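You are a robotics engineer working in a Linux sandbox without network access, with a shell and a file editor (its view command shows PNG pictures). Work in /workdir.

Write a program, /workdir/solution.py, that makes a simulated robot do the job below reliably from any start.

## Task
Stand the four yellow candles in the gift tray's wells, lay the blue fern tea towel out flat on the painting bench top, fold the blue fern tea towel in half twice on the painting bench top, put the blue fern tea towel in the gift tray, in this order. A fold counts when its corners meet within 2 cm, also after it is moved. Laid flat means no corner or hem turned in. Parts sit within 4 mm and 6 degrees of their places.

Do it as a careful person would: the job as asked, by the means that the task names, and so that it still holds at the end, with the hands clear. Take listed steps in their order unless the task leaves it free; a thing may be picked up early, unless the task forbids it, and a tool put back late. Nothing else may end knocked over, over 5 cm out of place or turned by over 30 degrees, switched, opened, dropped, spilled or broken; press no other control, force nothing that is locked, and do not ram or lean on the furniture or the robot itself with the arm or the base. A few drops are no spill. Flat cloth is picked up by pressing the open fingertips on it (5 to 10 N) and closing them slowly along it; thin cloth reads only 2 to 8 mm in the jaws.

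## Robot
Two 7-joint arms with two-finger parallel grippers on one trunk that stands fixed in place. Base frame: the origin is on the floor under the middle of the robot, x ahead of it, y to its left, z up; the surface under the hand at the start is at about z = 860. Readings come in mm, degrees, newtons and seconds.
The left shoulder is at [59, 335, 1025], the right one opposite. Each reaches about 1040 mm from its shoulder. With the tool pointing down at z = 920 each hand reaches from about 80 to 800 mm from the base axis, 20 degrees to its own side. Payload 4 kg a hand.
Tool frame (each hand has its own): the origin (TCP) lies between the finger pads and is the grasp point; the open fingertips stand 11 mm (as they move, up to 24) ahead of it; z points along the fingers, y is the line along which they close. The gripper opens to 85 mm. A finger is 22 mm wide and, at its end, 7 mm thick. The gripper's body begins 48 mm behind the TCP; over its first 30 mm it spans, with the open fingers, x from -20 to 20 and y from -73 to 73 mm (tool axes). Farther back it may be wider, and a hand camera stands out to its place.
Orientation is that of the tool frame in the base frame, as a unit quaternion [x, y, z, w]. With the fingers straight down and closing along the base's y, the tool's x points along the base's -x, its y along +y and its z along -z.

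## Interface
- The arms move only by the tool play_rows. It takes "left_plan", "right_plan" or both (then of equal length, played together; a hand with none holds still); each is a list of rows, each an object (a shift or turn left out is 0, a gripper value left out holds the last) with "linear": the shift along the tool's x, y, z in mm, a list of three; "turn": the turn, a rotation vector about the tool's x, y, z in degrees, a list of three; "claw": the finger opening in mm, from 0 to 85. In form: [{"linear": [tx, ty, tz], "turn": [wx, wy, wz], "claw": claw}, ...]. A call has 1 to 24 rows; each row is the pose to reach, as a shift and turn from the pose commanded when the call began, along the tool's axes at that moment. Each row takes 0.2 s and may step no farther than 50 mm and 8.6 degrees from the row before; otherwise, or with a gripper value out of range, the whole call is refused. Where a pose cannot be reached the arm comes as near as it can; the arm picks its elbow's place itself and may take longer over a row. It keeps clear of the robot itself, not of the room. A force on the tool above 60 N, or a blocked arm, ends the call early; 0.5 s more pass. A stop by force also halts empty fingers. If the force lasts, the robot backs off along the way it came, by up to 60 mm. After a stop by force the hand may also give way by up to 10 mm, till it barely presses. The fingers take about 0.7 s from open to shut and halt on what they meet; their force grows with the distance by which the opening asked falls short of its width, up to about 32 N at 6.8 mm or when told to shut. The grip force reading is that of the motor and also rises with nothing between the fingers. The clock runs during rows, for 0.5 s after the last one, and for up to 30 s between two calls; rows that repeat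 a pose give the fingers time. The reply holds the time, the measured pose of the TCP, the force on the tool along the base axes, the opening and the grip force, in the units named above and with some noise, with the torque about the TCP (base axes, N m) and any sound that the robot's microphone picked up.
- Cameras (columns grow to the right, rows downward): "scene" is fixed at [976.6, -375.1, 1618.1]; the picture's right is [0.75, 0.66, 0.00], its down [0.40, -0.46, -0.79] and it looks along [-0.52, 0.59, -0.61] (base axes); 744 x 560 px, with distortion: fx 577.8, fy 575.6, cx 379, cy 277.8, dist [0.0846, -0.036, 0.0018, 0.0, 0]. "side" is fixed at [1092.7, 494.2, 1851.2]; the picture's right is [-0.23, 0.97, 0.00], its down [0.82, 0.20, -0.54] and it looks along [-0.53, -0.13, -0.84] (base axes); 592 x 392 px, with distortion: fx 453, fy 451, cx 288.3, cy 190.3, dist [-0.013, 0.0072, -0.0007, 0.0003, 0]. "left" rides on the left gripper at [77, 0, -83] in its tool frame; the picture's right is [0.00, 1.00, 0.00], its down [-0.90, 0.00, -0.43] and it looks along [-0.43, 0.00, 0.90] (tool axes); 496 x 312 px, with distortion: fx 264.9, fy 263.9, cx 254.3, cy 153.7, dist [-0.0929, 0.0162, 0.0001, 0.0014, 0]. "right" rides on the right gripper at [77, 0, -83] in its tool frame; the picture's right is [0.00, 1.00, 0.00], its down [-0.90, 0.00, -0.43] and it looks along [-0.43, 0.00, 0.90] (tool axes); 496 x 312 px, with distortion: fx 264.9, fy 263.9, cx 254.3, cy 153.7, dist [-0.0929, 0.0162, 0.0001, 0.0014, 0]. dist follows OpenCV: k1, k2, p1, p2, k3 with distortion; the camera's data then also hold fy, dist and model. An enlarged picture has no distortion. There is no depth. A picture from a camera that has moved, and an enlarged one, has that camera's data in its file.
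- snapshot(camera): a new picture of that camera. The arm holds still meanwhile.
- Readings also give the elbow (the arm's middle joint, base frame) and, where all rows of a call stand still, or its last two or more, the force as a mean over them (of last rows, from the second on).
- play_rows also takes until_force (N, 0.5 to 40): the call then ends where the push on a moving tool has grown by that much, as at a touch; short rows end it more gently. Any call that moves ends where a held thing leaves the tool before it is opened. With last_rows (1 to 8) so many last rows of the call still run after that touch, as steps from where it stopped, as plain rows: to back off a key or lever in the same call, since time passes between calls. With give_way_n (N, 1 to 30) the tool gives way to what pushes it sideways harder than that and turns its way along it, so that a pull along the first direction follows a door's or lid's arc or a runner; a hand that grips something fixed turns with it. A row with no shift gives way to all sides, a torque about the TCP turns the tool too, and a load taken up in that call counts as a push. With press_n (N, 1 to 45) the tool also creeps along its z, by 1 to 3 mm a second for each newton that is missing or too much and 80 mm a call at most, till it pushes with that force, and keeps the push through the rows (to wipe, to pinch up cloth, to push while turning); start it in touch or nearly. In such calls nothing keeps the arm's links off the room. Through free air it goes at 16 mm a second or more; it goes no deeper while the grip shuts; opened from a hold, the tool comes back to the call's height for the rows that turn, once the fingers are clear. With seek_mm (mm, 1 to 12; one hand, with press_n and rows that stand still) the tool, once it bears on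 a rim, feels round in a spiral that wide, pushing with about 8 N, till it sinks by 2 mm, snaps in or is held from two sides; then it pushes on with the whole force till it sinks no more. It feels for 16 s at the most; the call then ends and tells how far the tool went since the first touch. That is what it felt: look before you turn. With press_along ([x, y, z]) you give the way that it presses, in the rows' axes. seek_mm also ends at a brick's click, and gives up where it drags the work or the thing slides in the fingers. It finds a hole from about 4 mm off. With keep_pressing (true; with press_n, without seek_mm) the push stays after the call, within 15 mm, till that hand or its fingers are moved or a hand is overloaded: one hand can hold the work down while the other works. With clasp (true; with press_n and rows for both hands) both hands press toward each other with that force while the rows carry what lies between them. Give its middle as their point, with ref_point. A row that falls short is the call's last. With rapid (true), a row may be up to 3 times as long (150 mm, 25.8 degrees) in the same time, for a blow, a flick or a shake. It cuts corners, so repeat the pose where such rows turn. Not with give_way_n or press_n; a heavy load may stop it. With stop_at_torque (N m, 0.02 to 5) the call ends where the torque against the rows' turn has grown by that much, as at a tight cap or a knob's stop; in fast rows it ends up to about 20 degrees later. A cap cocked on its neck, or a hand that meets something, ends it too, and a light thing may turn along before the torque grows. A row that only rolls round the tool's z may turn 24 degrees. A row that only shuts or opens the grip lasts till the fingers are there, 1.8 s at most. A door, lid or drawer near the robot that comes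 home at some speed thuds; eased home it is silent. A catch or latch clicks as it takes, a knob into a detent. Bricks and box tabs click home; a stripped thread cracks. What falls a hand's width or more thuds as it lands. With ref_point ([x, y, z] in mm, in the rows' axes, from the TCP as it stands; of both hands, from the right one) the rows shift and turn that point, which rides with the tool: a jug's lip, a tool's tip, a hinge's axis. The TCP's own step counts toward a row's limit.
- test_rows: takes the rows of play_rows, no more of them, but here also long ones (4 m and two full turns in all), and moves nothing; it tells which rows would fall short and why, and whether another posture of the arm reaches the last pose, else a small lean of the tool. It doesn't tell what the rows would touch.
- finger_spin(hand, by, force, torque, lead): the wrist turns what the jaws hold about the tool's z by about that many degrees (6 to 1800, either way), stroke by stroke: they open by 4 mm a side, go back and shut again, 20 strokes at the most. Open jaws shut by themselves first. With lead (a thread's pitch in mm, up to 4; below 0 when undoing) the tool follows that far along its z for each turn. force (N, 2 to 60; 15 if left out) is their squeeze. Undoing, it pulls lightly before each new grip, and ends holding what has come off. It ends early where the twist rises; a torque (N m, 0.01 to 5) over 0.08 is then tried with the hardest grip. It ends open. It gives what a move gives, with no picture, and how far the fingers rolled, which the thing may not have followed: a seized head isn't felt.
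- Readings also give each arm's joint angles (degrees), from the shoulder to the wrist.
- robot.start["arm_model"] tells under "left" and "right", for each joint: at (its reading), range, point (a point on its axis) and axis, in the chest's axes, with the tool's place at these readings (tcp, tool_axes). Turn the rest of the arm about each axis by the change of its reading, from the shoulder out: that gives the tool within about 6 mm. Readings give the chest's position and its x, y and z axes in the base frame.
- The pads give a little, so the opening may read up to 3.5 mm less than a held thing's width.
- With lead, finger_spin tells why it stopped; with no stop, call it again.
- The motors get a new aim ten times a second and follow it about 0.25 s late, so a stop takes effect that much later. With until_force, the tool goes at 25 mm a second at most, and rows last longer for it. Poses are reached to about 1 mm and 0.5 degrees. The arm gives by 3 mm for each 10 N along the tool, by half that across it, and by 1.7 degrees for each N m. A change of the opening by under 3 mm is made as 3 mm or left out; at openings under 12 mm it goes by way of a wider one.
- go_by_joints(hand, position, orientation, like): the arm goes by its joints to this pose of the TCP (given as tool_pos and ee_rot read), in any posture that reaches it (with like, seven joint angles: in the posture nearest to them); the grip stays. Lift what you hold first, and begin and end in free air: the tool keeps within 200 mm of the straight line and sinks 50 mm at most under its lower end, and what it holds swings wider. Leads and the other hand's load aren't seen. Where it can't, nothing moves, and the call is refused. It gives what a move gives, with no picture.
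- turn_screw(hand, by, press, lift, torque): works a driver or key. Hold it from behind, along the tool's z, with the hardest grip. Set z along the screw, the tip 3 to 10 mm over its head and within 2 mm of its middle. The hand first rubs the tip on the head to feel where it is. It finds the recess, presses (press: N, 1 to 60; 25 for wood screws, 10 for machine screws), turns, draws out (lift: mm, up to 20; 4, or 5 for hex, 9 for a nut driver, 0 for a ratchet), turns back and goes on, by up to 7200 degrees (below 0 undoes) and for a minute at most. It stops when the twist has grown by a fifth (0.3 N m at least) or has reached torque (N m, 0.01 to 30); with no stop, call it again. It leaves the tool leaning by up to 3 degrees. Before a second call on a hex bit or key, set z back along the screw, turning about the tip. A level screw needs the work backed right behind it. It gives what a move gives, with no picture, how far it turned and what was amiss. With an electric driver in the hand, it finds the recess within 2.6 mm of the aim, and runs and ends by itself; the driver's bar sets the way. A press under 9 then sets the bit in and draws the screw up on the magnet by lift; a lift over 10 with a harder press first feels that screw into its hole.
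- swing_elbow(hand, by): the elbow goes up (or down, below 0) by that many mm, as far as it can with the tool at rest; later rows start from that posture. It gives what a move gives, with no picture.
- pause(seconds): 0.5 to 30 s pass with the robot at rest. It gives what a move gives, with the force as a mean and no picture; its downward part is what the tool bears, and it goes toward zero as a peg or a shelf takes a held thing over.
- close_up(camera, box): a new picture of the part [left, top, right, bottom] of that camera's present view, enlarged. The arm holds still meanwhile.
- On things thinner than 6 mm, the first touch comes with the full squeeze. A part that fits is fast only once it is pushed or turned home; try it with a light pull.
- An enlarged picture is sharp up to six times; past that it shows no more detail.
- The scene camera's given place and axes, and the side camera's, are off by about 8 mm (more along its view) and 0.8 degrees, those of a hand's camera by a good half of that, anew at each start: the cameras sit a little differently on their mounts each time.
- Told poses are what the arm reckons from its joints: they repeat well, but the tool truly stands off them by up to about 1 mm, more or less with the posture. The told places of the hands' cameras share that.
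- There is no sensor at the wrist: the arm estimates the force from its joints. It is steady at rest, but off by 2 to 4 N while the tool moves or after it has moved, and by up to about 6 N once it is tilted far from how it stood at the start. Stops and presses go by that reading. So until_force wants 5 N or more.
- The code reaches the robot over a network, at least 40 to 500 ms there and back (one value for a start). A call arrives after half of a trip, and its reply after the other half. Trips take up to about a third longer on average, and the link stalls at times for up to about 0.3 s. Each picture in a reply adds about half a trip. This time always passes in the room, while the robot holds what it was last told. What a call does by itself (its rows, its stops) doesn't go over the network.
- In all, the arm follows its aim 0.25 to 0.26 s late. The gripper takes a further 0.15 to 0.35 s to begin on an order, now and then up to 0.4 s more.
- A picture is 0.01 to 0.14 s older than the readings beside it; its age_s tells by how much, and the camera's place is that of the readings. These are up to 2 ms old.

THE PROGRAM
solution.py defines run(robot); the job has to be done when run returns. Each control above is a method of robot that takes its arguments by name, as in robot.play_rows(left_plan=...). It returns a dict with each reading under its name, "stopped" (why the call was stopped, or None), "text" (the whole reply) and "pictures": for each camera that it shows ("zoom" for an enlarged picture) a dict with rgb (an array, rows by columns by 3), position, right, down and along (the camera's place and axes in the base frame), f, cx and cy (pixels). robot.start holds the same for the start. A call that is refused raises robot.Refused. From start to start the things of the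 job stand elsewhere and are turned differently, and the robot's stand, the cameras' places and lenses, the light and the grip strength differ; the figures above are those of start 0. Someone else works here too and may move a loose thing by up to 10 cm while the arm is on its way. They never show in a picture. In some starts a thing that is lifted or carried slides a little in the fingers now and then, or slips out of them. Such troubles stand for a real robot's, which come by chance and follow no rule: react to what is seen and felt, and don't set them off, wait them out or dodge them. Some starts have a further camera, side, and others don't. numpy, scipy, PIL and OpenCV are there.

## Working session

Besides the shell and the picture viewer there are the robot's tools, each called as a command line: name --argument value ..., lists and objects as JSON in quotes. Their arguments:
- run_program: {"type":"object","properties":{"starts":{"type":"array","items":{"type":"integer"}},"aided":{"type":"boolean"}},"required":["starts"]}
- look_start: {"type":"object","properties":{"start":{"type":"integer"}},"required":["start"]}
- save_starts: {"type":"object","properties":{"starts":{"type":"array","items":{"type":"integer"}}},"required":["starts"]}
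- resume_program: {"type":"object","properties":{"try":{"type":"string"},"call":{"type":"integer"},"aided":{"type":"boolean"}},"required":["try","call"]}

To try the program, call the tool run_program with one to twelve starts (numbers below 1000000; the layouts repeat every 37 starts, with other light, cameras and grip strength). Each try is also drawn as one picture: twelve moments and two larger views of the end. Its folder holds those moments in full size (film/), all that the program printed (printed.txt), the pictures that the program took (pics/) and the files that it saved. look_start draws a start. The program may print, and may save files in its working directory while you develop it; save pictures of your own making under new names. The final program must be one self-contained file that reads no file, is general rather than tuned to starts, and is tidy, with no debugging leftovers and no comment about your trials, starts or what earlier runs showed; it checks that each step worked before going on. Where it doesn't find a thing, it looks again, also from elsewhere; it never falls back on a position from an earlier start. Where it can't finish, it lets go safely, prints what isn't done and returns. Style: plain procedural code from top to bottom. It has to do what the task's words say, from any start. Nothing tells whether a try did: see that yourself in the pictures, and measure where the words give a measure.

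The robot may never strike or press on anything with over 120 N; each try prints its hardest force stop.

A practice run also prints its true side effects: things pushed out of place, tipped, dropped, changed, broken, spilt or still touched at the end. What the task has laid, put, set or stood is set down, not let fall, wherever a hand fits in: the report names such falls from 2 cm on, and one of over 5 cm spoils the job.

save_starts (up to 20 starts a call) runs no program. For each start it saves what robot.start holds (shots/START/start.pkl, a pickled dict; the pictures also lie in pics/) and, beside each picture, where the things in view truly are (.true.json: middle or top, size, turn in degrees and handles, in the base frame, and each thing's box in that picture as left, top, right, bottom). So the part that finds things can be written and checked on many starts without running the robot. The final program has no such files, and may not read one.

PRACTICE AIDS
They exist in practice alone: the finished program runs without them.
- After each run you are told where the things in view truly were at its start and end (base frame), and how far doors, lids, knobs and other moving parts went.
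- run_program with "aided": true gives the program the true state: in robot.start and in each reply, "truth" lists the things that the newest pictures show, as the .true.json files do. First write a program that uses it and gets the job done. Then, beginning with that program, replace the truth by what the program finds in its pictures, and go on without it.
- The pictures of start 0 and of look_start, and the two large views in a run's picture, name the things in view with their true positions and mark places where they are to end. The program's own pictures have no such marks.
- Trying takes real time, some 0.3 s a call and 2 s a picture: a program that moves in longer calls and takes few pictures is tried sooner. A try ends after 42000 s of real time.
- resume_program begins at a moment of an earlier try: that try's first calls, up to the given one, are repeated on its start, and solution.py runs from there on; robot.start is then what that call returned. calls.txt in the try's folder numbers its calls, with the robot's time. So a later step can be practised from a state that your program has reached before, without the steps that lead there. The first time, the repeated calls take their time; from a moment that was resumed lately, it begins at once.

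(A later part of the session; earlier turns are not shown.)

```bash
cd /workdir; cat src/e_cloth.py
```

```text
# ---------------------------------------------------------------- seeing the towel

def largest(mask):
    blobs = ndimage.label(mask)[0]
    return mask & (blobs == np.bincount(blobs[mask], minlength=1).argmax())


def towel_map(view, near, half, level=BENCH + 2.0):
    """The towel seen from straight above: the map's points, where cloth is, where it is white, and the share that lies open."""
    points = grid(near, half, level, STEP)
    red, _, blue = tones(view)
    cool, light = sample(view, blue - red, points), sample(view, red + 3.0, points) - 3.0
    dyed = largest(cv2.morphologyEx((cool > 0.95).astype(np.uint8), cv2.MORPH_CLOSE, disc(8.0 / STEP)) > 0)
    beside = ndimage.distance_transform_edt(~dyed) * STEP
    cloth = (beside < 3.0) & (cool > 0.7) | (beside < 14.0) & (cool > 0.35) & (light + 1.3 * cool > 0.4) | dyed & (cool > 0.3)
    cloth = ndimage.binary_fill_holes(largest(cloth))
    return {"points": points[..., :2], "cloth": cloth, "white": cloth & (cool < 1.0) & (light > -0.5), "middle": near,
            "level": level, "open": cloth.sum() * STEP ** 2 / (TOWEL_LENGTH * TOWEL_WIDTH)}


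def towel_corners(towel):
    """Corners that lie clear on the bench, best first, each told by its square outline and the hem's stripe.

    A corner holds its place, the ways along its long and its short hem, and a score up to 1."""
    points, cloth, white = towel["points"][::2, ::2], towel["cloth"], towel["white"]
    kinds = [cv2.blur(kind.astype(np.float32), (2, 2))[::2, ::2] for kind in (cloth & ~white, white, ~cloth)]
    patches = [(0, 3.0, 12.0, 3.0, 22.0), (1, STRIPE - 2.2, STRIPE + 2.2, 3.0, 24.0), (0, STRIPE + 8.0, STRIPE + 18.0, 4.0, 20.0),
               (2, -11.0, -3.0, 0.0, 22.0), (2, 0.0, 18.0, -10.0, -3.0), (2, 18.0, 40.0, -10.0, -3.0)]
    offsets = grid((0.0, 0.0), 50.0, 0.0, 2 * STEP)[..., :2]
    best, ways = np.zeros(points.shape[:2], np.float32), np.zeros(points.shape + (2,))
    for angle in np.arange(0.0, 360.0, 10.0):
        for turn in (-90.0, 90.0):
            u, v = offsets @ along(angle), offsets @ along(angle + turn)
            score = 1.0
            for kind, u0, u1, v0, v1 in patches:
                patch = ((u >= u0) & (u <= u1) & (v >= v0) & (v <= v1)).astype(np.float32)
                score = score * cv2.filter2D(kinds[kind], -1, patch / patch.sum(), borderType=cv2.BORDER_CONSTANT)
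            ways[score > best] = along(angle), along(angle + turn)
            best = np.maximum(best, score)
    corners = []
    while best.max() > 0.2 and len(corners) < 6:
        peak = np.unravel_index(best.argmax(), best.shape)
        corners.append(dict(sharpened(towel, points[peak], *ways[peak]), score=float(best[peak])))
        best[np.linalg.norm(points - points[peak], axis=2) < 48.0] = 0.0
    return corners


def sharpened(towel, place, long, short):
    """A corner with its hems turned to agree with the stripe, and its place at the very tip of the cloth."""
    offsets = towel["points"] - place
    u, v = offsets @ long, offsets @ short
    stripe = offsets[towel["white"] & (np.abs(u - STRIPE) < 11.0) & (v > 0.0) & (v < 42.0)]
    if len(stripe) > 30:
        way = np.linalg.eigh(np.cov(stripe.T))[1][:, 1]
        short = way * np.sign(way @ short)
        long = unit(long - (long @ short) * short)
    distance = np.hypot(u, v)
    near = offsets[towel["cloth"] & (distance < distance[towel["cloth"]].min() + 12.0)]
    depth = near @ unit(long + short)
    return {"place": place + near[depth < depth.min() + 1.5].mean(0) - 2.0 * unit(long + short), "long": long, "short": short}


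def pointed_tips(towel):
    """Where the outline stands out most, in the form of corners with a low score."""
    outline = towel["points"][towel["cloth"] & ~ndimage.binary_erosion(towel["cloth"])]
    inside = towel["points"][towel["cloth"]]
    tips = []
    for angle in range(0, 360, 30):
        place = outline[np.argmax(outline @ along(angle))]
        near = inside[np.linalg.norm(inside - place, axis=1) < 45.0] - place
        inward, share = heading(near.mean(0)), len(near) * STEP ** 2 / (np.pi * 45.0 ** 2)
        tips.append({"place": place, "long": along(inward - 45.0), "short": along(inward + 45.0),
                     "score": float(np.clip(1.0 - 2.0 * share, 0.0, 0.55)), "tip": True})
    return tips


def find_edge(robot, hand):
    """How far ahead the bench's near edge lies."""
    target = at(state["towel"].mean(0), BENCH)
    move(robot, {hand: viewpoint(hand, target, 460.0, 80.0 * SIDE[hand])})
    view = snapshot(robot, hand)
    red, green, cool = tones(view)
    wood = (np.abs(red) < 0.5) & (np.abs(cool - red) < 0.25) & (np.abs(red - green) < 0.12)
    points = grid(target - [130.0, 0.0, 0.0], (170.0, 130.0), BENCH, 2.0)
    share = sample(view, np.maximum(wood, blue(view)), points).mean(1)
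    return points[np.argmin(np.cumsum(share - 0.6)), 0, 0]


def hem_end(towel, corner):
    """Follow the long hem from a corner for as long as it runs smoothly along the outline.

    Returns the end in the form of a corner, with the length of the hem up to there."""
    outline = max(cv2.findContours(towel["cloth"].astype(np.uint8), cv2.RETR_EXTERNAL, cv2.CHAIN_APPROX_NONE)[0], key=len)[:, 0]
    outline = ndimage.gaussian_filter1d(towel["points"][outline[:, 1], outline[:, 0]], 2.0, axis=0, mode="wrap")
    outline = np.roll(outline, -np.linalg.norm(outline - corner["place"], axis=1).argmin(), axis=0)
    if (outline[-20] - outline[20]) @ corner["long"] > 0.0:
        outline = outline[::-1]
    lengths = np.concatenate([[0.0], np.cumsum(np.linalg.norm(np.diff(outline, axis=0), axis=1))])
    path = np.column_stack([np.interp(np.arange(0.0, 460.0, 4.0), lengths, outline[:, k]) for k in (0, 1)])
    inward = np.sign(wrap(heading(corner["short"]) - heading(corner["long"])))
    bends = np.zeros(len(path))
    for k in range(12, len(path) - 6):
        bends[k] = inward * wrap(heading(path[k + 6] - path[k]) - heading(path[k] - path[k - 9]))
    k = next((k for k in range(12, 96) if abs(bends[k]) > 27.0 or path[k, 0] < state["edge"] + 22.0), 96)
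    if bends[k] > 27.0:
        k += bends[k:k + 7].argmax()
    long = unit(path[k - 10] - path[k - 2])
    return {"place": path[k], "long": long, "short": along(heading(long) - 90.0 * inward), "score": 0.0, "length": 4.0 * k}


def outline_box(towel, lengthwise):
    """The middle, the two axes and the size of the rectangle round the towel; the first axis is near the given way."""
    points = towel["points"][cv2.morphologyEx(towel["cloth"].astype(np.uint8), cv2.MORPH_OPEN, disc(2.0)) > 0]
    turn = cv2.minAreaRect(points.astype(np.float32))[2] - heading(lengthwise)
    axes = np.array([along(heading(lengthwise) + (turn + 45.0) % 90.0 - 45.0 + side) for side in (0.0, -90.0)])
    low, high = (points @ axes.T).min(0), (points @ axes.T).max(0)
    return (low + high) / 2 @ axes, axes, high - low


def striped_end(towel, place, out):
    """The folded towel's end near this place: its middle, the way out, and how its stripe lies."""
    depth = (place - towel["points"]) @ out
    stripe = towel["points"][towel["white"] & (depth < 42.0)] - place
    if len(stripe) < 100:
        return {"place": place, "out": out, "bend": 99.0, "span": 0.0, "hem": 0.0}
    for limit in (12.0, 8.0):
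        line = np.polyfit(stripe @ [-out[1], out[0]], stripe @ out, 1)
        misses = np.abs(np.polyval(line, stripe @ [-out[1], out[0]]) - stripe @ out)
        bend, stripe = np.percentile(misses, 98), stripe[misses < max(limit, np.median(misses))]
    axes = np.array([along(heading(out) - np.degrees(np.arctan(line[0])) + side) for side in (0.0, 90.0)])
    cloth = (towel["points"][towel["cloth"] & (depth < 60.0)] - place) @ axes.T
    middle = np.percentile(cloth[:, 1], [1, 99]).mean()
    outermost = np.percentile(cloth[np.abs(cloth[:, 1] - middle) < 25.0, 0], 99) if np.any(np.abs(cloth[:, 1] - middle) < 25.0) else 0.0
    return {"place": place + [outermost, middle] @ axes, "out": axes[0], "bend": bend, "span": np.ptp(stripe @ axes[1]),
            "hem": outermost - np.mean(stripe @ axes[0])}


def stand_by(hand, work):
    """A waypoint well to the side of the point at which the other hand works."""
    aside = np.clip(SIDE[hand] * work[1] + 560.0, 200.0, 860.0)
    return to([480.0, SIDE[hand] * aside, BENCH + 280.0], 50.0 * SIDE[hand], 0.0, 85.0)


def come_to(robot, hand, waypoint, work, within=16.0):
    """Bring one hand to its work, with the other out of its way."""
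    rise(robot, HANDS, 100.0)
    idle = other(hand)
    if SIDE[hand] * (waypoint[0][1] - pose_of(idle)[0][1]) < 380.0:
        move(robot, {idle: stand_by(idle, work)}, idle=idle)
    move(robot, {hand: waypoint, idle: stand_by(idle, work)}, within=within, idle=idle)
    for arm in HANDS:
        untwist(robot, arm)


def look_at_towel(robot, hand, near, distance=470.0, level=BENCH + 2.0):
    """A map of the whole towel. Looks farther round where the towel is not near this point."""
    searches = [(0.0, 0.0), (0.0, -300.0), (0.0, 300.0)]
    for _ in range(7):
        target = at(near, level)
        come_to(robot, hand, viewpoint(hand, target, distance), target, 150.0)
        view = snapshot(robot, hand)
        seen = towel_points(view, target, (330.0, 480.0))
        if len(seen):
            state["towel"] = seen
            near, half = (seen.max(0) + seen.min(0))[:2] / 2, (seen.max(0) - seen.min(0))[:2] / 2
            pixels = project(view, seen)
            if pixels.min() > 10.0 and np.all(pixels.max(0) < [view["rgb"].shape[1] - 10.0, state["finger row"][hand] - 4.0]):
                return towel_map(close_up(robot, hand, at(near, level), half + 25.0), near, half + 40.0, level)
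            near, distance = near - [15.0, 0.0], max(distance + 25.0, 3.2 * half[0])
        elif searches:
            near, distance = state["place"] + searches.pop(0), 560.0
    raise GiveUp("the towel was not found again")


def check_unmoved(robot, hand, towel, point):
    """From above the point, compare the towel's outline there with its map."""
    view = snapshot(robot, hand)
    points = np.dstack([towel["points"], np.full(towel["cloth"].shape, towel["level"])])
    near = (np.linalg.norm(towel["points"] - point, axis=2) < 110.0) & (project(view, points)[..., 1] < state["finger row"][hand] - 4.0)
    inside = ndimage.distance_transform_edt(towel["cloth"]) * STEP > 8.0
    outside = ndimage.distance_transform_edt(~towel["cloth"]) * STEP > 8.0
    red, _, cool = tones(view)
    cool = sample(view, cool - red + 3.0, points) - 3.0
    if (near & (inside & (np.abs(cool) < 0.2) | outside & (cool > 0.95))).sum() * STEP ** 2 > 300.0:
        raise Setback("the towel has been moved")
```

```bash
cd /workdir; cat src/f_towel.py
```

```text
# ---------------------------------------------------------------- pinching cloth
# A hold is (point, yaw, cant). At a hem, the outer finger stands on the bench and gathers all layers; the cant,
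# a lean toward the cloth, keeps it down there. With both fingers on the cloth only the top layer is taken.

# Strokes over a pleat: each point's distance ahead of where the pinch let go, its height, and the fingers' opening.
UNROLL = ((0.0, 36.0, 50.0), (-38.0, 36.0, 16.0), (-38.0, 9.0, 16.0), (-3.0, 9.0, 16.0), (10.0, 6.0, 16.0), (10.0, 36.0, 16.0))
FLATTEN = ((-20.0, 36.0, 16.0), (-20.0, 13.0, 16.0), (3.0, 10.0, 16.0), (15.0, 3.0, 16.0))
WIPE = ((10.0, 9.0, 30.0), (30.0, 7.0, 30.0), (42.0, 3.0, 30.0))


def lean_for(hand, point, yaw):
    """The least lean about the fingers' closing line with which the hand reaches this point of the bench."""
    way = along(yaw) * np.sign(along(yaw) @ along(azimuth(hand, point)))
    lean = next((lean for lean in range(0, 40, 2) if reachable(hand, at(point, BENCH + 15.0), lean * way)), 40.0)
    return lean * way


def on_cloth(hand, hold, height, claw=None):
    """A waypoint with the fingertips' lowest edge this high over the hold."""
    point, yaw, cant = hold
    tilt = lean_for(hand, point, yaw)
    lean = np.linalg.norm(tilt)
    return to(at(point + unit(tilt) * min(lean, 8.0), BENCH + height + 11.0 * np.sin(np.radians(lean))), yaw, tilt + cant, claw)


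def corner_hold(hand, corner, end, turn, top_only):
    """The cost and the hold with which this hand best takes a corner that is then carried to the end and turned by that much.

    The pleat is best along the long hem, with the camera outward."""
    hems = np.array([corner["long"], corner["short"]])
    pleats = [((1.0, 0.0), (22.0, 14.0), (0.0, 1.0), 6.0 * ("tip" in corner)), ((1.0, 1.0), (23.0, 23.0), (0.3, 0.3), 5.0 * ("tip" not in corner)),
              ((0.0, 1.0), (14.0, 22.0), (1.0, 0.0), 7.0), ((-1.0, 1.0), (14.0, 14.0), (0.7, 0.7), 9.0)]
    holds = []
    for way, insets, inward, cost in pleats:
        point = corner["place"] + (insets + 17.0 * top_only * np.array(inward)) @ hems
        for yaw, extra in ((heading(way @ hems) + 180.0, 0.0), (heading(way @ hems), 3.0)):
            yaw = near_yaw(hand, point, yaw)
            wound = max(abs(yaw - azimuth(hand, point)), abs(yaw + turn - azimuth(hand, end)))
            lean = np.linalg.norm(lean_for(hand, point, yaw))
            extra += sum(15.0 for tried in state["tried"] if np.linalg.norm(tried - point) < 25.0)
            holds.append((cost + extra + 0.6 * lean + 1.5 * max(lean - 16.0, 0.0) + max(wound - 145.0, 0.0),
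                          (point, yaw, 1.5 * (not top_only) * (inward @ hems))))
    return min(holds, key=lambda hold: hold[0])


def holding(hands=HANDS):
    return [hand for hand in hands if 0.6 < reading(hand, "finger_gap") < 25.0]


def check_hold(hands):
    if len(holding(hands)) < len(hands):
        raise Setback("the cloth is not in the fingers")


def hover(robot, holds, claw):
    """Bring the hands over their holds."""
    if len(holds) == 2:
        rise(robot, HANDS, 100.0)
        move(robot, {hand: on_cloth(hand, hold, 130.0, claw) for hand, hold in holds.items()})
    else:
        (hand, hold), = holds.items()
        come_to(robot, hand, on_cloth(hand, hold, 130.0, claw), hold[0])


def pinch(robot, holds, towel=None):
    """Press the open fingertips on the cloth, and shut them along it. Given a map, first sees that it still holds good."""
    state["tried"] += [hold[0] for hold in holds.values()]
    hover(robot, holds, 50.0)
    hand = list(holds)[-1]
    if towel is not None:
        check_unmoved(robot, hand, towel, holds[hand][0])
    floor = 0.0 if towel is None else towel["level"] - BENCH - 2.0
    move(robot, {hand: [on_cloth(hand, hold, floor + height) for height in (25.0, 3.0)] for hand, hold in holds.items()})
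    keep(robot.play_rows(**{hand + "_plan": [{}, {}, {}, {"claw": 0.0}] for hand in holds}, press_n=9.5))
    check_hold(list(holds))


def iron(robot, lines, level, strokes):
    """Stroke a hem down along each hand's line (a point and a way), and press it."""
    paths = {hand: [] for hand in lines}
    for hand, (point, way) in lines.items():
        for ahead, height, claw in strokes:
            tip = at(point + ahead * way, level + height)
            slopes = np.abs(tool_axes(pose_of(hand)[1], within_reach(hand, tip, np.zeros(2)))[2, :2])
            paths[hand].append(to(tip + slopes @ [11.0, claw / 2 + 7.0] * UP, None, 0.0, claw))
    move(robot, paths, speed=70.0)
    keep(robot.play_rows(**{hand + "_plan": [{}] * 5 for hand in lines}, press_n=8.0))


def abandon(robot):
    """After a setback: bring what the hands hold in the air down on the bench, and let go."""
    tips = {hand: pose_of(hand)[0] for hand in holding()}
    if any(tip[2] > BENCH + 30.0 or tip[0] < state["edge"] + 20.0 for tip in tips.values()):
        shift = state["place"] - np.mean(list(tips.values()), axis=0)[:2]
        heights = {hand: max(tip[2], BENCH + 120.0) for hand, tip in tips.items()}
        move(robot, {hand: [to(at(tip, heights[hand])), to(at(tip[:2] + shift - [60.0, 0.0], heights[hand])),
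                            to(at(tip[:2] + shift + [110.0, 0.0], BENCH + 15.0))] for hand, tip in tips.items()}, within=80.0)
    grip(robot, HANDS, 60.0)


# ---------------------------------------------------------------- laying the towel flat

def drag(robot, towel, corners, let_go, may_slide):
    """Draw a corner along the bench, so that the cloth opens behind it. Returns where it was left.

    A corner that lies the wrong way round for that is first lifted till the towel hangs free."""
    toward_tray = np.sign(state["tray side"][1])
    plans = []
    for way, lifted in [(toward_tray, True)] + ([(1.0, False), (-1.0, False)] if may_slide else []):
        for corner in corners + pointed_tips(towel):
            turn = wrap(-90.0 * way - heading(corner["long"] + corner["short"]))
            hem_side = along(heading(corner["long"]) + turn)[0] * ("tip" not in corner)
            end = state["place"] + [-55.0 * hem_side, state["room"][way]]
            travel, lead = way * (np.array([end, corner["place"]]) - towel["middle"])[:, 1]
            worth = 50.0 * corner["score"]
            if not lifted:
                worth += 0.12 * min(travel, 400.0) + 0.4 * min(lead - 40.0, 0.0) - 0.1 * abs(turn) - 0.6 * max(abs(turn) - 70.0, 0.0)
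            worth -= 25.0 * any(np.linalg.norm(corner["place"] - place) < 60.0 for place in let_go)
            worth -= 100.0 * (corner["place"][0] < state["edge"] + 10.0)
            top = at(state["place"] + [0.0, state["room"][way] - 480.0 * way], BENCH + 400.0)
            for hand in HANDS:
                cost, hold = corner_hold(hand, corner, end, turn, lifted and towel["open"] < 0.56)
                far = max(np.linalg.norm(end - SHOULDER[hand][:2]) - 700.0, 0.0)
                far += 4.0 * lifted * max(np.linalg.norm((top - SHOULDER[hand])[:2]) - 650.0, 0.0)
                plans.append((worth - cost - 0.05 * far, hand, hold, turn, end, top if lifted else None))
    _, hand, hold, turn, end, top = max(plans, key=lambda plan: plan[0])
    pinch(robot, {hand: hold})
    point, yaw = hold[0], hold[1] + turn
    before = end - 130.0 * unit(end - (towel["middle"] if top is None else top[:2]))
    if top is None:
        path = [to(at(point + 40.0 * unit(before - point), BENCH + 60.0))]
    else:
        path = [to(at(point, BENCH + 90.0)), to(at((point + towel["middle"]) / 2, BENCH + 330.0)), to(top, yaw, 0.0)]
    outermost = max(point, end, key=lambda place: -SIDE[hand] * place[1])
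    move(robot, {hand: path, other(hand): stand_by(other(hand), outermost)}, speed=200.0, within=60.0, idle=other(hand))
    move(robot, {hand: [to(at(before, BENCH + 55.0), yaw, 0.0), to(at(end, BENCH + 7.0), yaw, 0.0)]}, speed=200.0)
    grip(robot, [hand], 50.0)
    return [end]


def hem_pairs(towel, corners, let_go):
    """Pairs of places that may lie on one long hem, each with a measure of doubt."""
    tips = [tip for tip in pointed_tips(towel) if any(np.linalg.norm(tip["place"] - place) < 50.0 for place in let_go)
            and all(np.linalg.norm(tip["place"] - corner["place"]) > 40.0 for corner in corners)]
    for corner in corners:
        end = hem_end(towel, corner)
        met = [second for second in corners if np.linalg.norm(second["place"] - end["place"]) < 30.0 and second["long"] @ end["long"] > 0.7]
        doubt = 0.25 * max(TOWEL_LENGTH - 10.0 - end["length"], 0.0) + 25.0 * (1.0 - corner["score"])
        if met:
            yield corner, met[0], doubt + 25.0 * (1.0 - met[0]["score"])
        elif end["length"] > 315.0:
            yield corner, end, doubt + 22.0
        for second in corners + tips:
            toward = second["place"] - corner["place"]
            if "tip" in second:
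                hems = [along(heading(second["long"] + second["short"]) + side) for side in (45.0, -45.0)]
                long, short = sorted(hems, key=lambda way: way @ toward)
                second = dict(second, long=long, short=short)
            askew = abs(wrap(heading(corner["long"]) - heading(toward))) + abs(wrap(heading(second["long"]) - heading(-toward)))
            yield corner, second, 8.0 + 0.5 * askew + 25.0 * (2.0 - corner["score"] - max(second["score"], 0.7))


def ferns_between(towel, first, second):
    """The white area, in square mm, along the line from one corner to the other. A long hem that lies on top has none."""
    hem = second["place"] - first["place"]
    inward = along(heading(hem) + 90.0)
    offsets = towel["points"][towel["white"]] - first["place"]
    u, v = offsets @ unit(hem), offsets @ inward * np.sign(inward @ (first["short"] + second["short"]))
    return np.sum((u > 45.0) & (u < np.linalg.norm(hem) - 45.0) & (v > 0.0) & (v < 16.0)) * STEP ** 2


def long_hem(towel, corners, let_go):
    """How both hands best take one long hem: each hand's hold and turn. None where no such hem shows."""
    plans = []
    for *pair, doubt in hem_pairs(towel, [corner for corner in corners if corner["score"] > 0.6], let_go):
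        pair = dict(zip(HANDS, sorted(pair, key=lambda corner: -corner["place"][1])))
        hem = pair["left"]["place"] - pair["right"]["place"]
        if not 255.0 < np.linalg.norm(hem) < 465.0 or hem[1] < 140.0:
            continue
        doubt += 25.0 * all(any(np.linalg.norm(corner["place"] - place) < 60.0 for place in let_go) for corner in pair.values())
        doubt += np.clip(0.05 * (ferns_between(towel, *pair.values()) - 120.0), 0.0, 40.0)
        holds = {}
        for hand, corner in pair.items():
            turn = wrap(-90.0 * SIDE[hand] - heading(corner["long"]))
            cost, hold = corner_hold(hand, corner, state["place"] + [0.0, SIDE[hand] * 180.0], turn, 0.46 < towel["open"] < 0.56)
            doubt += 0.7 * cost + 100.0 * (hold[0][0] < state["edge"] + 16.0)
            holds[hand] = hold, turn
        plans.append((doubt, holds))
    doubt, holds = min(plans, key=lambda plan: plan[0], default=(np.inf, None))
    return holds if doubt < 72.0 else None


def lay(robot, holds):
    """Hang the towel taut from both hands, and draw it over the bench's near edge onto the top. Returns where they left it."""
    edge, middle = state["edge"], state["place"][1]
    points = {hand: hold[0] for hand, (hold, _) in holds.items()}

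    def both(*places):
        return {hand: [to([edge + ahead, middle + SIDE[hand] * width / 2, BENCH + height], hold[1] + turn, 0.0)
                       for ahead, width, height in places] for hand, (hold, turn) in holds.items()}

    pinch(robot, {hand: hold for hand, (hold, _) in holds.items()})
    width = np.clip(0.93 * np.linalg.norm(points["left"] - points["right"]), 205.0, 360.0)
    move(robot, {hand: [to(at(points[hand], BENCH + 60.0)), *path] for hand, path in both((100.0, width, 270.0)).items()})
    check_hold(HANDS)
    move(robot, both((100.0, 430.0, 270.0)), speed=14.0, until_force=5.5)
    check_hold(HANDS)
    width = pose_of("left")[0][1] - pose_of("right")[0][1] - 6.0
    move(robot, both((-40.0, width, 280.0), (-40.0, width, 110.0), (30.0, width, 60.0), (190.0, width, 35.0), (260.0, width, 6.0)), speed=200.0)
    tips = {hand: pose_of(hand)[0][:2] + [0.0, 5.0 * SIDE[hand]] for hand in HANDS}
    grip(robot, HANDS, 50.0)
    iron(robot, {hand: (tip, along(0.0)) for hand, tip in tips.items()}, BENCH + 1.0, UNROLL + FLATTEN)
    return [tip + [PLEAT, 0.0] for tip in tips.values()]


def spread_corners(towel, corners):
    """Where the towel lies spread and square to the robot: its near and its far pair of corners, left first. Otherwise None."""
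    corners = sorted([corner for corner in corners if corner["score"] > 0.6][:4], key=lambda corner: -corner["place"][1])
    if len(corners) < 4 or towel["open"] < 0.88:
        return None
    pairs = list(zip(*(sorted(side, key=lambda corner: corner["place"][0]) for side in (corners[:2], corners[2:]))))
    near, far = np.array([[corner["place"] for corner in pair] for pair in pairs])
    if np.linalg.norm(far - near, axis=1).min() < TOWEL_WIDTH - 18.0 or abs(heading(near[0] + far[0] - near[1] - far[1]) - 90.0) > 20.0:
        return None
    return pairs if near[:, 0].min() > state["edge"] + 12.0 else None


def unevenness(pair):
    """By how much a long hem falls short of its length, or its corners of lying flat."""
    short = TOWEL_LENGTH - np.linalg.norm(pair[0]["place"] - pair[1]["place"])
    return max(short, 100.0 * (1.0 - min(corner["score"] for corner in pair)))


def smooth(robot, pair):
    """Stroke both corners of a long hem outward, and draw them apart till it is straight."""
    hem = pair[0]["place"] - pair[1]["place"]
    pull = max(TOWEL_LENGTH - np.linalg.norm(hem), 0.0) / 2 + 1.0

    def both(inset, height, shift=0.0):
        return {hand: on_cloth(hand, (corner["place"] + inset * (corner["long"] + corner["short"]) + SIDE[hand] * shift * unit(hem),
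                                      heading(SIDE[hand] * hem), 0.0), height, 0.0) for hand, corner in zip(HANDS, pair)}

    rise(robot, HANDS, 100.0)
    move(robot, both(45.0, 110.0))
    move(robot, both(45.0, 9.0))
    move(robot, both(13.0, 5.0), speed=60.0)
    rows = {hand: row_to(hand, pose_of(hand)[0] + at(SIDE[hand] * pull * unit(hem), 0.0), tool_frame(hand)[1], None) for hand in HANDS}
    keep(robot.play_rows(**{hand + "_plan": [{}] * 5 + [{"linear": [share * shift for shift in row["linear"]]} for share in (0.25, 0.5, 0.75, 1.0)]
                            for hand, row in rows.items()}, press_n=5.0))


def lay_flat(robot, slides):
    """Spread the towel till it lies flat. Returns its map, and its near and far pair of corners."""
    let_go, near, hoped = [], state["towel"].mean(0)[:2], 0.0
    strokes = stalls = 0
    for _ in range(36):
        try:
            towel = look_at_towel(robot, state["towel hand"], near)
            corners = towel_corners(towel)
            pairs = spread_corners(towel, corners)
            if pairs is not None and towel["open"] > 0.965 and max(map(unevenness, pairs)) < 14.0 + 2.0 * strokes:
                return towel, *pairs
            if pairs is not None and strokes < 3:
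                strokes, near = strokes + 1, towel["middle"]
                smooth(robot, max(pairs, key=unevenness))
                continue
            stalls, strokes, hoped = stalls + (towel["open"] < hoped), 0, 0.0
            holds = long_hem(towel, corners, let_go) if stalls < 2 else None
            if holds is None:
                let_go = drag(robot, towel, corners, let_go, stalls < 2 and (slides == 0 or slides < 2 and towel["open"] > 0.56))
                near, slides, stalls = let_go[0] + 200.0 * unit(state["place"] - let_go[0]), (slides + 1) % 3, 0
            else:
                let_go, near, hoped = lay(robot, holds), state["place"], min(towel["open"] + 0.04, 0.93)
            state["tried"] = []
        except Setback as setback:
            print("Spreading the towel again:", setback)
            abandon(robot)
    raise GiveUp("the towel does not lie flat")


def find_room(robot):
    """Choose the place on the bench for spreading and folding: beside the tray, where both hands reach."""
    way = np.sign(state["tray side"][1])
    hand = state["towel hand"] = "right" if way > 0 else "left"
    rise(robot, HANDS, 150.0)
    move(robot, {other(hand): parked(other(hand))})
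    if hand != state["tray hand"]:
        calibrate(robot, hand, at(state["towel"].mean(0), BENCH + 10.0),
                  lambda a, b: matches(a, b, grid(state["towel"].mean(0), 160.0, BENCH + 10.0, 1.0)))
    state["edge"] = find_edge(robot, hand)
    tray = way * tray_axes()[0][1]
    apart = np.clip(tray, 355.0, 627.0)
    state["place"] = np.array([state["edge"] + 160.0, way * (tray - apart)])
    state["tried"] = []
    state["room"] = {way: way * min(apart - 200.0, 330.0), -way: -way * 280.0}


# ---------------------------------------------------------------- folding the towel and putting it in the tray

ARC = ((0.06, 0.3), (0.28, 0.8), (0.55, 1.0), (0.8, 0.62), (0.95, 0.22), (1.0, 0.0))      # shares of a fold's length and height


def over_arc(starts, ends, way, low, height, arc):
    """Each hand's waypoints along a part of the arc from its start to its end, each a point and a heading.

    The hands come down leaning into the fold, so that the hem falls forward from them."""
    return {hand: [to(at(start + share * (ends[hand][0] - start), low + lift * height),
                      yaw + share * wrap(ends[hand][1] - yaw), -25.0 * share * way) for share, lift in arc]
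            for hand, (start, yaw) in starts.items()}


def lay_down(robot, paths, way, level):
    """Follow the paths to the end of a fold, let go, and wipe the hem flat. Returns the lines that were wiped."""
    move(robot, paths, speed=150.0)
    check_hold(list(paths))
    lines = {hand: (pose_of(hand)[0][:2], way) for hand in paths}
    grip(robot, list(paths), 30.0)
    iron(robot, lines, level, WIPE)
    return lines


def corner_near(robot, hand, place):
    """The place of the flat corner that this hand's camera sees near this one."""
    corners = towel_corners(towel_map(snapshot(robot, hand), place, 80.0))
    return next((corner["place"] for corner in corners if corner["score"] > 0.5 and np.linalg.norm(corner["place"] - place) < 35.0), place)


def fold_lengthwise(robot, towel, near, far):
    """With both hands, draw the towel nearer and fold its near long hem onto the far one. Returns the strip's middle and its way."""
    near, far = (np.array([corner["place"] for corner in pair]) for pair in (near, far))
    half = np.linalg.norm(near[0] - near[1]) / 2 - 22.0

    def beside(hem, offset):
        way = unit(hem[0] - hem[1])
        return {hand: (hem.mean(0) + SIDE[hand] * half * way + offset * along(heading(way) - 90.0), heading(SIDE[hand] * way)) for hand in HANDS}

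    ahead = unit((far - near).sum(0))
    holds = {hand: (*start, 1.5 * ahead) for hand, start in beside(near, 14.0).items()}
    pinch(robot, holds, towel)
    far = far - max(far[:, 0].min() - state["edge"] - 165.0, GATHER) * ahead
    starts = beside(far, PLEAT - TOWEL_WIDTH)
    paths = over_arc(starts, beside(far, -PLEAT), ahead, BENCH + 13.0, 80.0, ARC[:3])
    move(robot, {hand: [to(at(holds[hand][0], BENCH + 30.0)), *paths[hand]] for hand in HANDS}, speed=120.0)
    check_hold(HANDS)
    far = np.array([corner_near(robot, hand, place) for hand, place in zip(HANDS, far)])
    lay_down(robot, over_arc(starts, beside(far, -PLEAT), ahead, BENCH + 13.0, 80.0, ARC[3:]), ahead, BENCH + 2.0)
    return far.mean(0) - TOWEL_WIDTH / 4 * ahead, unit(far[0] - far[1])


def fold_across(robot, towel, ends):
    """Fold the strip's end that is nearer to the tray onto its other end. Returns the middle and the way to the open end."""
    first, second = sorted(ends, key=lambda end: -end["place"] @ state["tray side"][:2])
    point, way = first["place"] - 14.0 * first["out"], second["out"]
    end = second["place"] - (GATHER + PLEAT) * way
    hand = min(HANDS, key=lambda hand: np.linalg.norm([point, end] - SHOULDER[hand][:2], axis=1).max())
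    side = 90.0 * np.sign(way[1])
    start = point, heading(-first["out"]) - side
    pinch(robot, {hand: (*start, -2.5 * first["out"])}, towel)
    move(robot, {other(hand): stand_by(other(hand), max(point, end, key=lambda place: -SIDE[hand] * place[1]))}, idle=other(hand))
    end = lay_down(robot, over_arc({hand: start}, {hand: (end, heading(way) - side)}, way, BENCH + 16.0, 120.0, ARC), way, BENCH + 5.0)[hand][0]
    rise(robot, [hand], 40.0)
    iron(robot, {hand: (end + (TOWEL_WIDTH / 4 - 13.0) * along(heading(way) - side), way)}, BENCH + 6.0, FLATTEN)
    return end + (PLEAT - TOWEL_LENGTH / 4) * way, way


def scoop_place(near):
    """The hand, and the point of the bench's edge near this one, with which the towel is best taken by its faces."""
    wells, _, across = tray_axes()
    plans = []
    for hand in HANDS:
        for y in near[1] + np.arange(-400.0, 400.0, 10.0):
            point = np.array([state["edge"], y, BENCH])
            wrist = point - WRIST_TO_TIP * tool_axes(0.0, SCOOP)[:, 2]
            if (wells - point) @ across > 225.0 and reachable(hand, point, SCOOP, 270.0) and np.linalg.norm(wrist - SHOULDER[other(hand)]) > 190.0:
                far = max(np.linalg.norm(wells + 120.0 * across - SHOULDER[hand]) - 650.0, 0.0)
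                plans.append((abs(y - near[1]) + 3.0 * far + 40.0 * (hand != state["tray hand"]), hand, point[:2]))
    return min(plans, key=lambda plan: plan[0])[1:]


def slide_to_edge(robot, towel, point, way):
    """Press on this point of the folded towel, and slide it round till its open end, that way, hangs over the bench's edge."""
    hand, end = scoop_place(point)
    turn = wrap(180.0 - heading(way))
    yaw = min((near_yaw(hand, point, heading(side * way)) for side in (1.0, -1.0)),
              key=lambda yaw: max(abs(yaw - azimuth(hand, point)), abs(yaw + turn - azimuth(hand, end))))
    hover(robot, {hand: (point, yaw, 0.0)}, 85.0)
    check_unmoved(robot, hand, towel, point)
    move(robot, {hand: [on_cloth(hand, (point, yaw, 0.0), height) for height in (20.0, -5.0)]})
    keep(robot.play_rows(**{hand + "_plan": [{}] * 4}, press_n=5.0))
    level, stop = pose_of(hand)[0][2], end + [INSET, 0.0]
    move(robot, {hand: [to(at(point + 0.6 * (stop - point), level), yaw + turn, 0.0), to(at(stop, level))]}, speed=70.0, within=30.0, press_n=5.0)
    return end + [60.0, 0.0], along(180.0)


def scoop(robot, hand, point):
    """Pass one finger under the end that hangs over the edge at this point, raise it, and shut the other on it."""
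    yaw = min((90.0, -90.0), key=lambda yaw: abs(wrap(yaw - azimuth(hand, point))))
    fingers = tool_axes(yaw, SCOOP)[:, 2]
    upward = np.array([-fingers[2], 0.0, fingers[0]])

    def lower_tip(back, height, claw):
        return to(at(point - [back, 0.0], BENCH + height) + 13.0 * (claw / 85.0) ** 3 * fingers + claw / 2 * upward, yaw, SCOOP, claw)

    come_to(robot, hand, lower_tip(65.0, 90.0, 85.0), point)
    move(robot, {hand: [lower_tip(60.0, -44.0, 85.0), lower_tip(25.0, -44.0, 85.0)]}, speed=150.0)
    move(robot, {hand: [lower_tip(2.0, -44.0, 85.0), *(lower_tip(2.0, -2.0, claw) for claw in (85.0, 70.0, 55.0, 40.0, 24.0))]}, speed=50.0)
    grip(robot, [hand], 0.0)
    check_hold([hand])
    move(robot, {hand: [to(at(point + [15.0, 0.0], BENCH + 70.0)), to(at(point + [70.0, 0.0], BENCH + 170.0), yaw, SCOOP / 2),
                        to(at(point + [120.0, 0.0], BENCH + 260.0), yaw, 0.0)]}, speed=150.0)
    check_hold([hand])
    return yaw


def put_in_tray(robot, hand, yaw):
    """Draw the hanging towel over the tray's far rim into its place. Returns that place and the way to the open end."""
    wells, row, across = tray_axes()
    goal, row, yaw = (wells + 120.0 * across)[:2], row[:2], yaw + heading(row)
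    end = goal - (TOWEL_LENGTH / 4 - OVERHANG - 8.0) * row
    lean = next((lean for lean in (40.0, 30.0, 20.0) if reachable(hand, at(end, TRAY_FLOOR), lean * row)), 10.0)
    move(robot, {hand: to(at(goal + 165.0 * row, BENCH + 250.0), yaw, 0.0)}, speed=150.0)
    check_hold([hand])
    move(robot, {hand: [to(at(goal + ahead * row, BENCH + height), yaw, 0.0) for ahead, height in ((165.0, 185.0), (110.0, 140.0))]
                 + [to(at(end + ahead * row, TRAY_FLOOR + height), yaw, lean * row) for ahead, height in ((90.0, 70.0), (30.0, 32.0), (0.0, 14.0))]}, speed=100.0)
    grip(robot, [hand], 20.0)
    move(robot, {hand: [to(at(end - 32.0 * row, TRAY_FLOOR + 45.0)), to(at(end - 40.0 * row, BENCH + 120.0), yaw, 0.0)]}, speed=100.0)
    return goal, -row


def well_folded(towel, size, length):
    """Whether the towel's outline is that of a neat strip or packet of this length."""
    full = towel["open"] * TOWEL_LENGTH * TOWEL_WIDTH / (size[0] * size[1])
    return length - 22.0 < size[0] < length + 18.0 and abs(size[1] - TOWEL_WIDTH / 2) < 16.0 and full > 0.88


def pack_towel(robot):
    """Spread the towel, fold it twice and put it in the tray. What it looks like after each step decides the next one."""
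    stage = "crumpled"
    for _ in range(24):
        try:
            if stage in ("crumpled", "spoilt"):
                flat, stage = lay_flat(robot, 2 * (stage == "spoilt")), "crumpled"
                (near, way), stage = fold_lengthwise(robot, *flat), "strip"
            towel = look_at_towel(robot, state["towel hand"], near, *((400.0, BENCH + 3.0) if stage == "strip" else (300.0, BENCH + 5.0)))
            near, axes, size = outline_box(towel, way)
            ends = [striped_end(towel, near + side * size[0] / 2 * axes[0], side * axes[0]) for side in ((1.0, -1.0) if stage == "strip" else (1.0,))]
            point = near + (TOWEL_LENGTH / 2 - size[0] / 2 - OVERHANG - INSET) * axes[0]
            if not well_folded(towel, size, {"strip": TOWEL_LENGTH, "packet": TOWEL_LENGTH / 2, "slid": min(size[0], TOWEL_LENGTH / 2)}[stage]):
                stage = "spoilt"
            elif stage == "strip":
                (near, way), stage = fold_across(robot, towel, ends), "packet"
            elif stage == "packet" or abs(point[0] - INSET - state["edge"]) > 6.0 or abs(axes[0, 1]) > 0.12:
                (near, way), stage = slide_to_edge(robot, towel, point, axes[0]), "slid"
            else:
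                hand = scoop_place(point)[0]
                near, way = put_in_tray(robot, hand, scoop(robot, hand, np.array([state["edge"], point[1]])))
                towel = look_at_towel(robot, hand, near, 330.0, TRAY_FLOOR + 6.0)
                near, axes, size = outline_box(towel, way)
                striped_end(towel, near + size[0] / 2 * axes[0], axes[0])
                return
        except Setback as setback:
            print("Taking up the towel again:", setback)
            abandon(robot)
    raise GiveUp("the towel is not folded and in the tray")


def run(robot):
    keep(robot.start)
    learn_lenses(robot)
    try:
        unwind_wrists(robot)
        survey(robot)
        stand_candles(robot)
        find_room(robot)
        pack_towel(robot)
    except (GiveUp, Setback) as trouble:
        print("Not done:", trouble)
```

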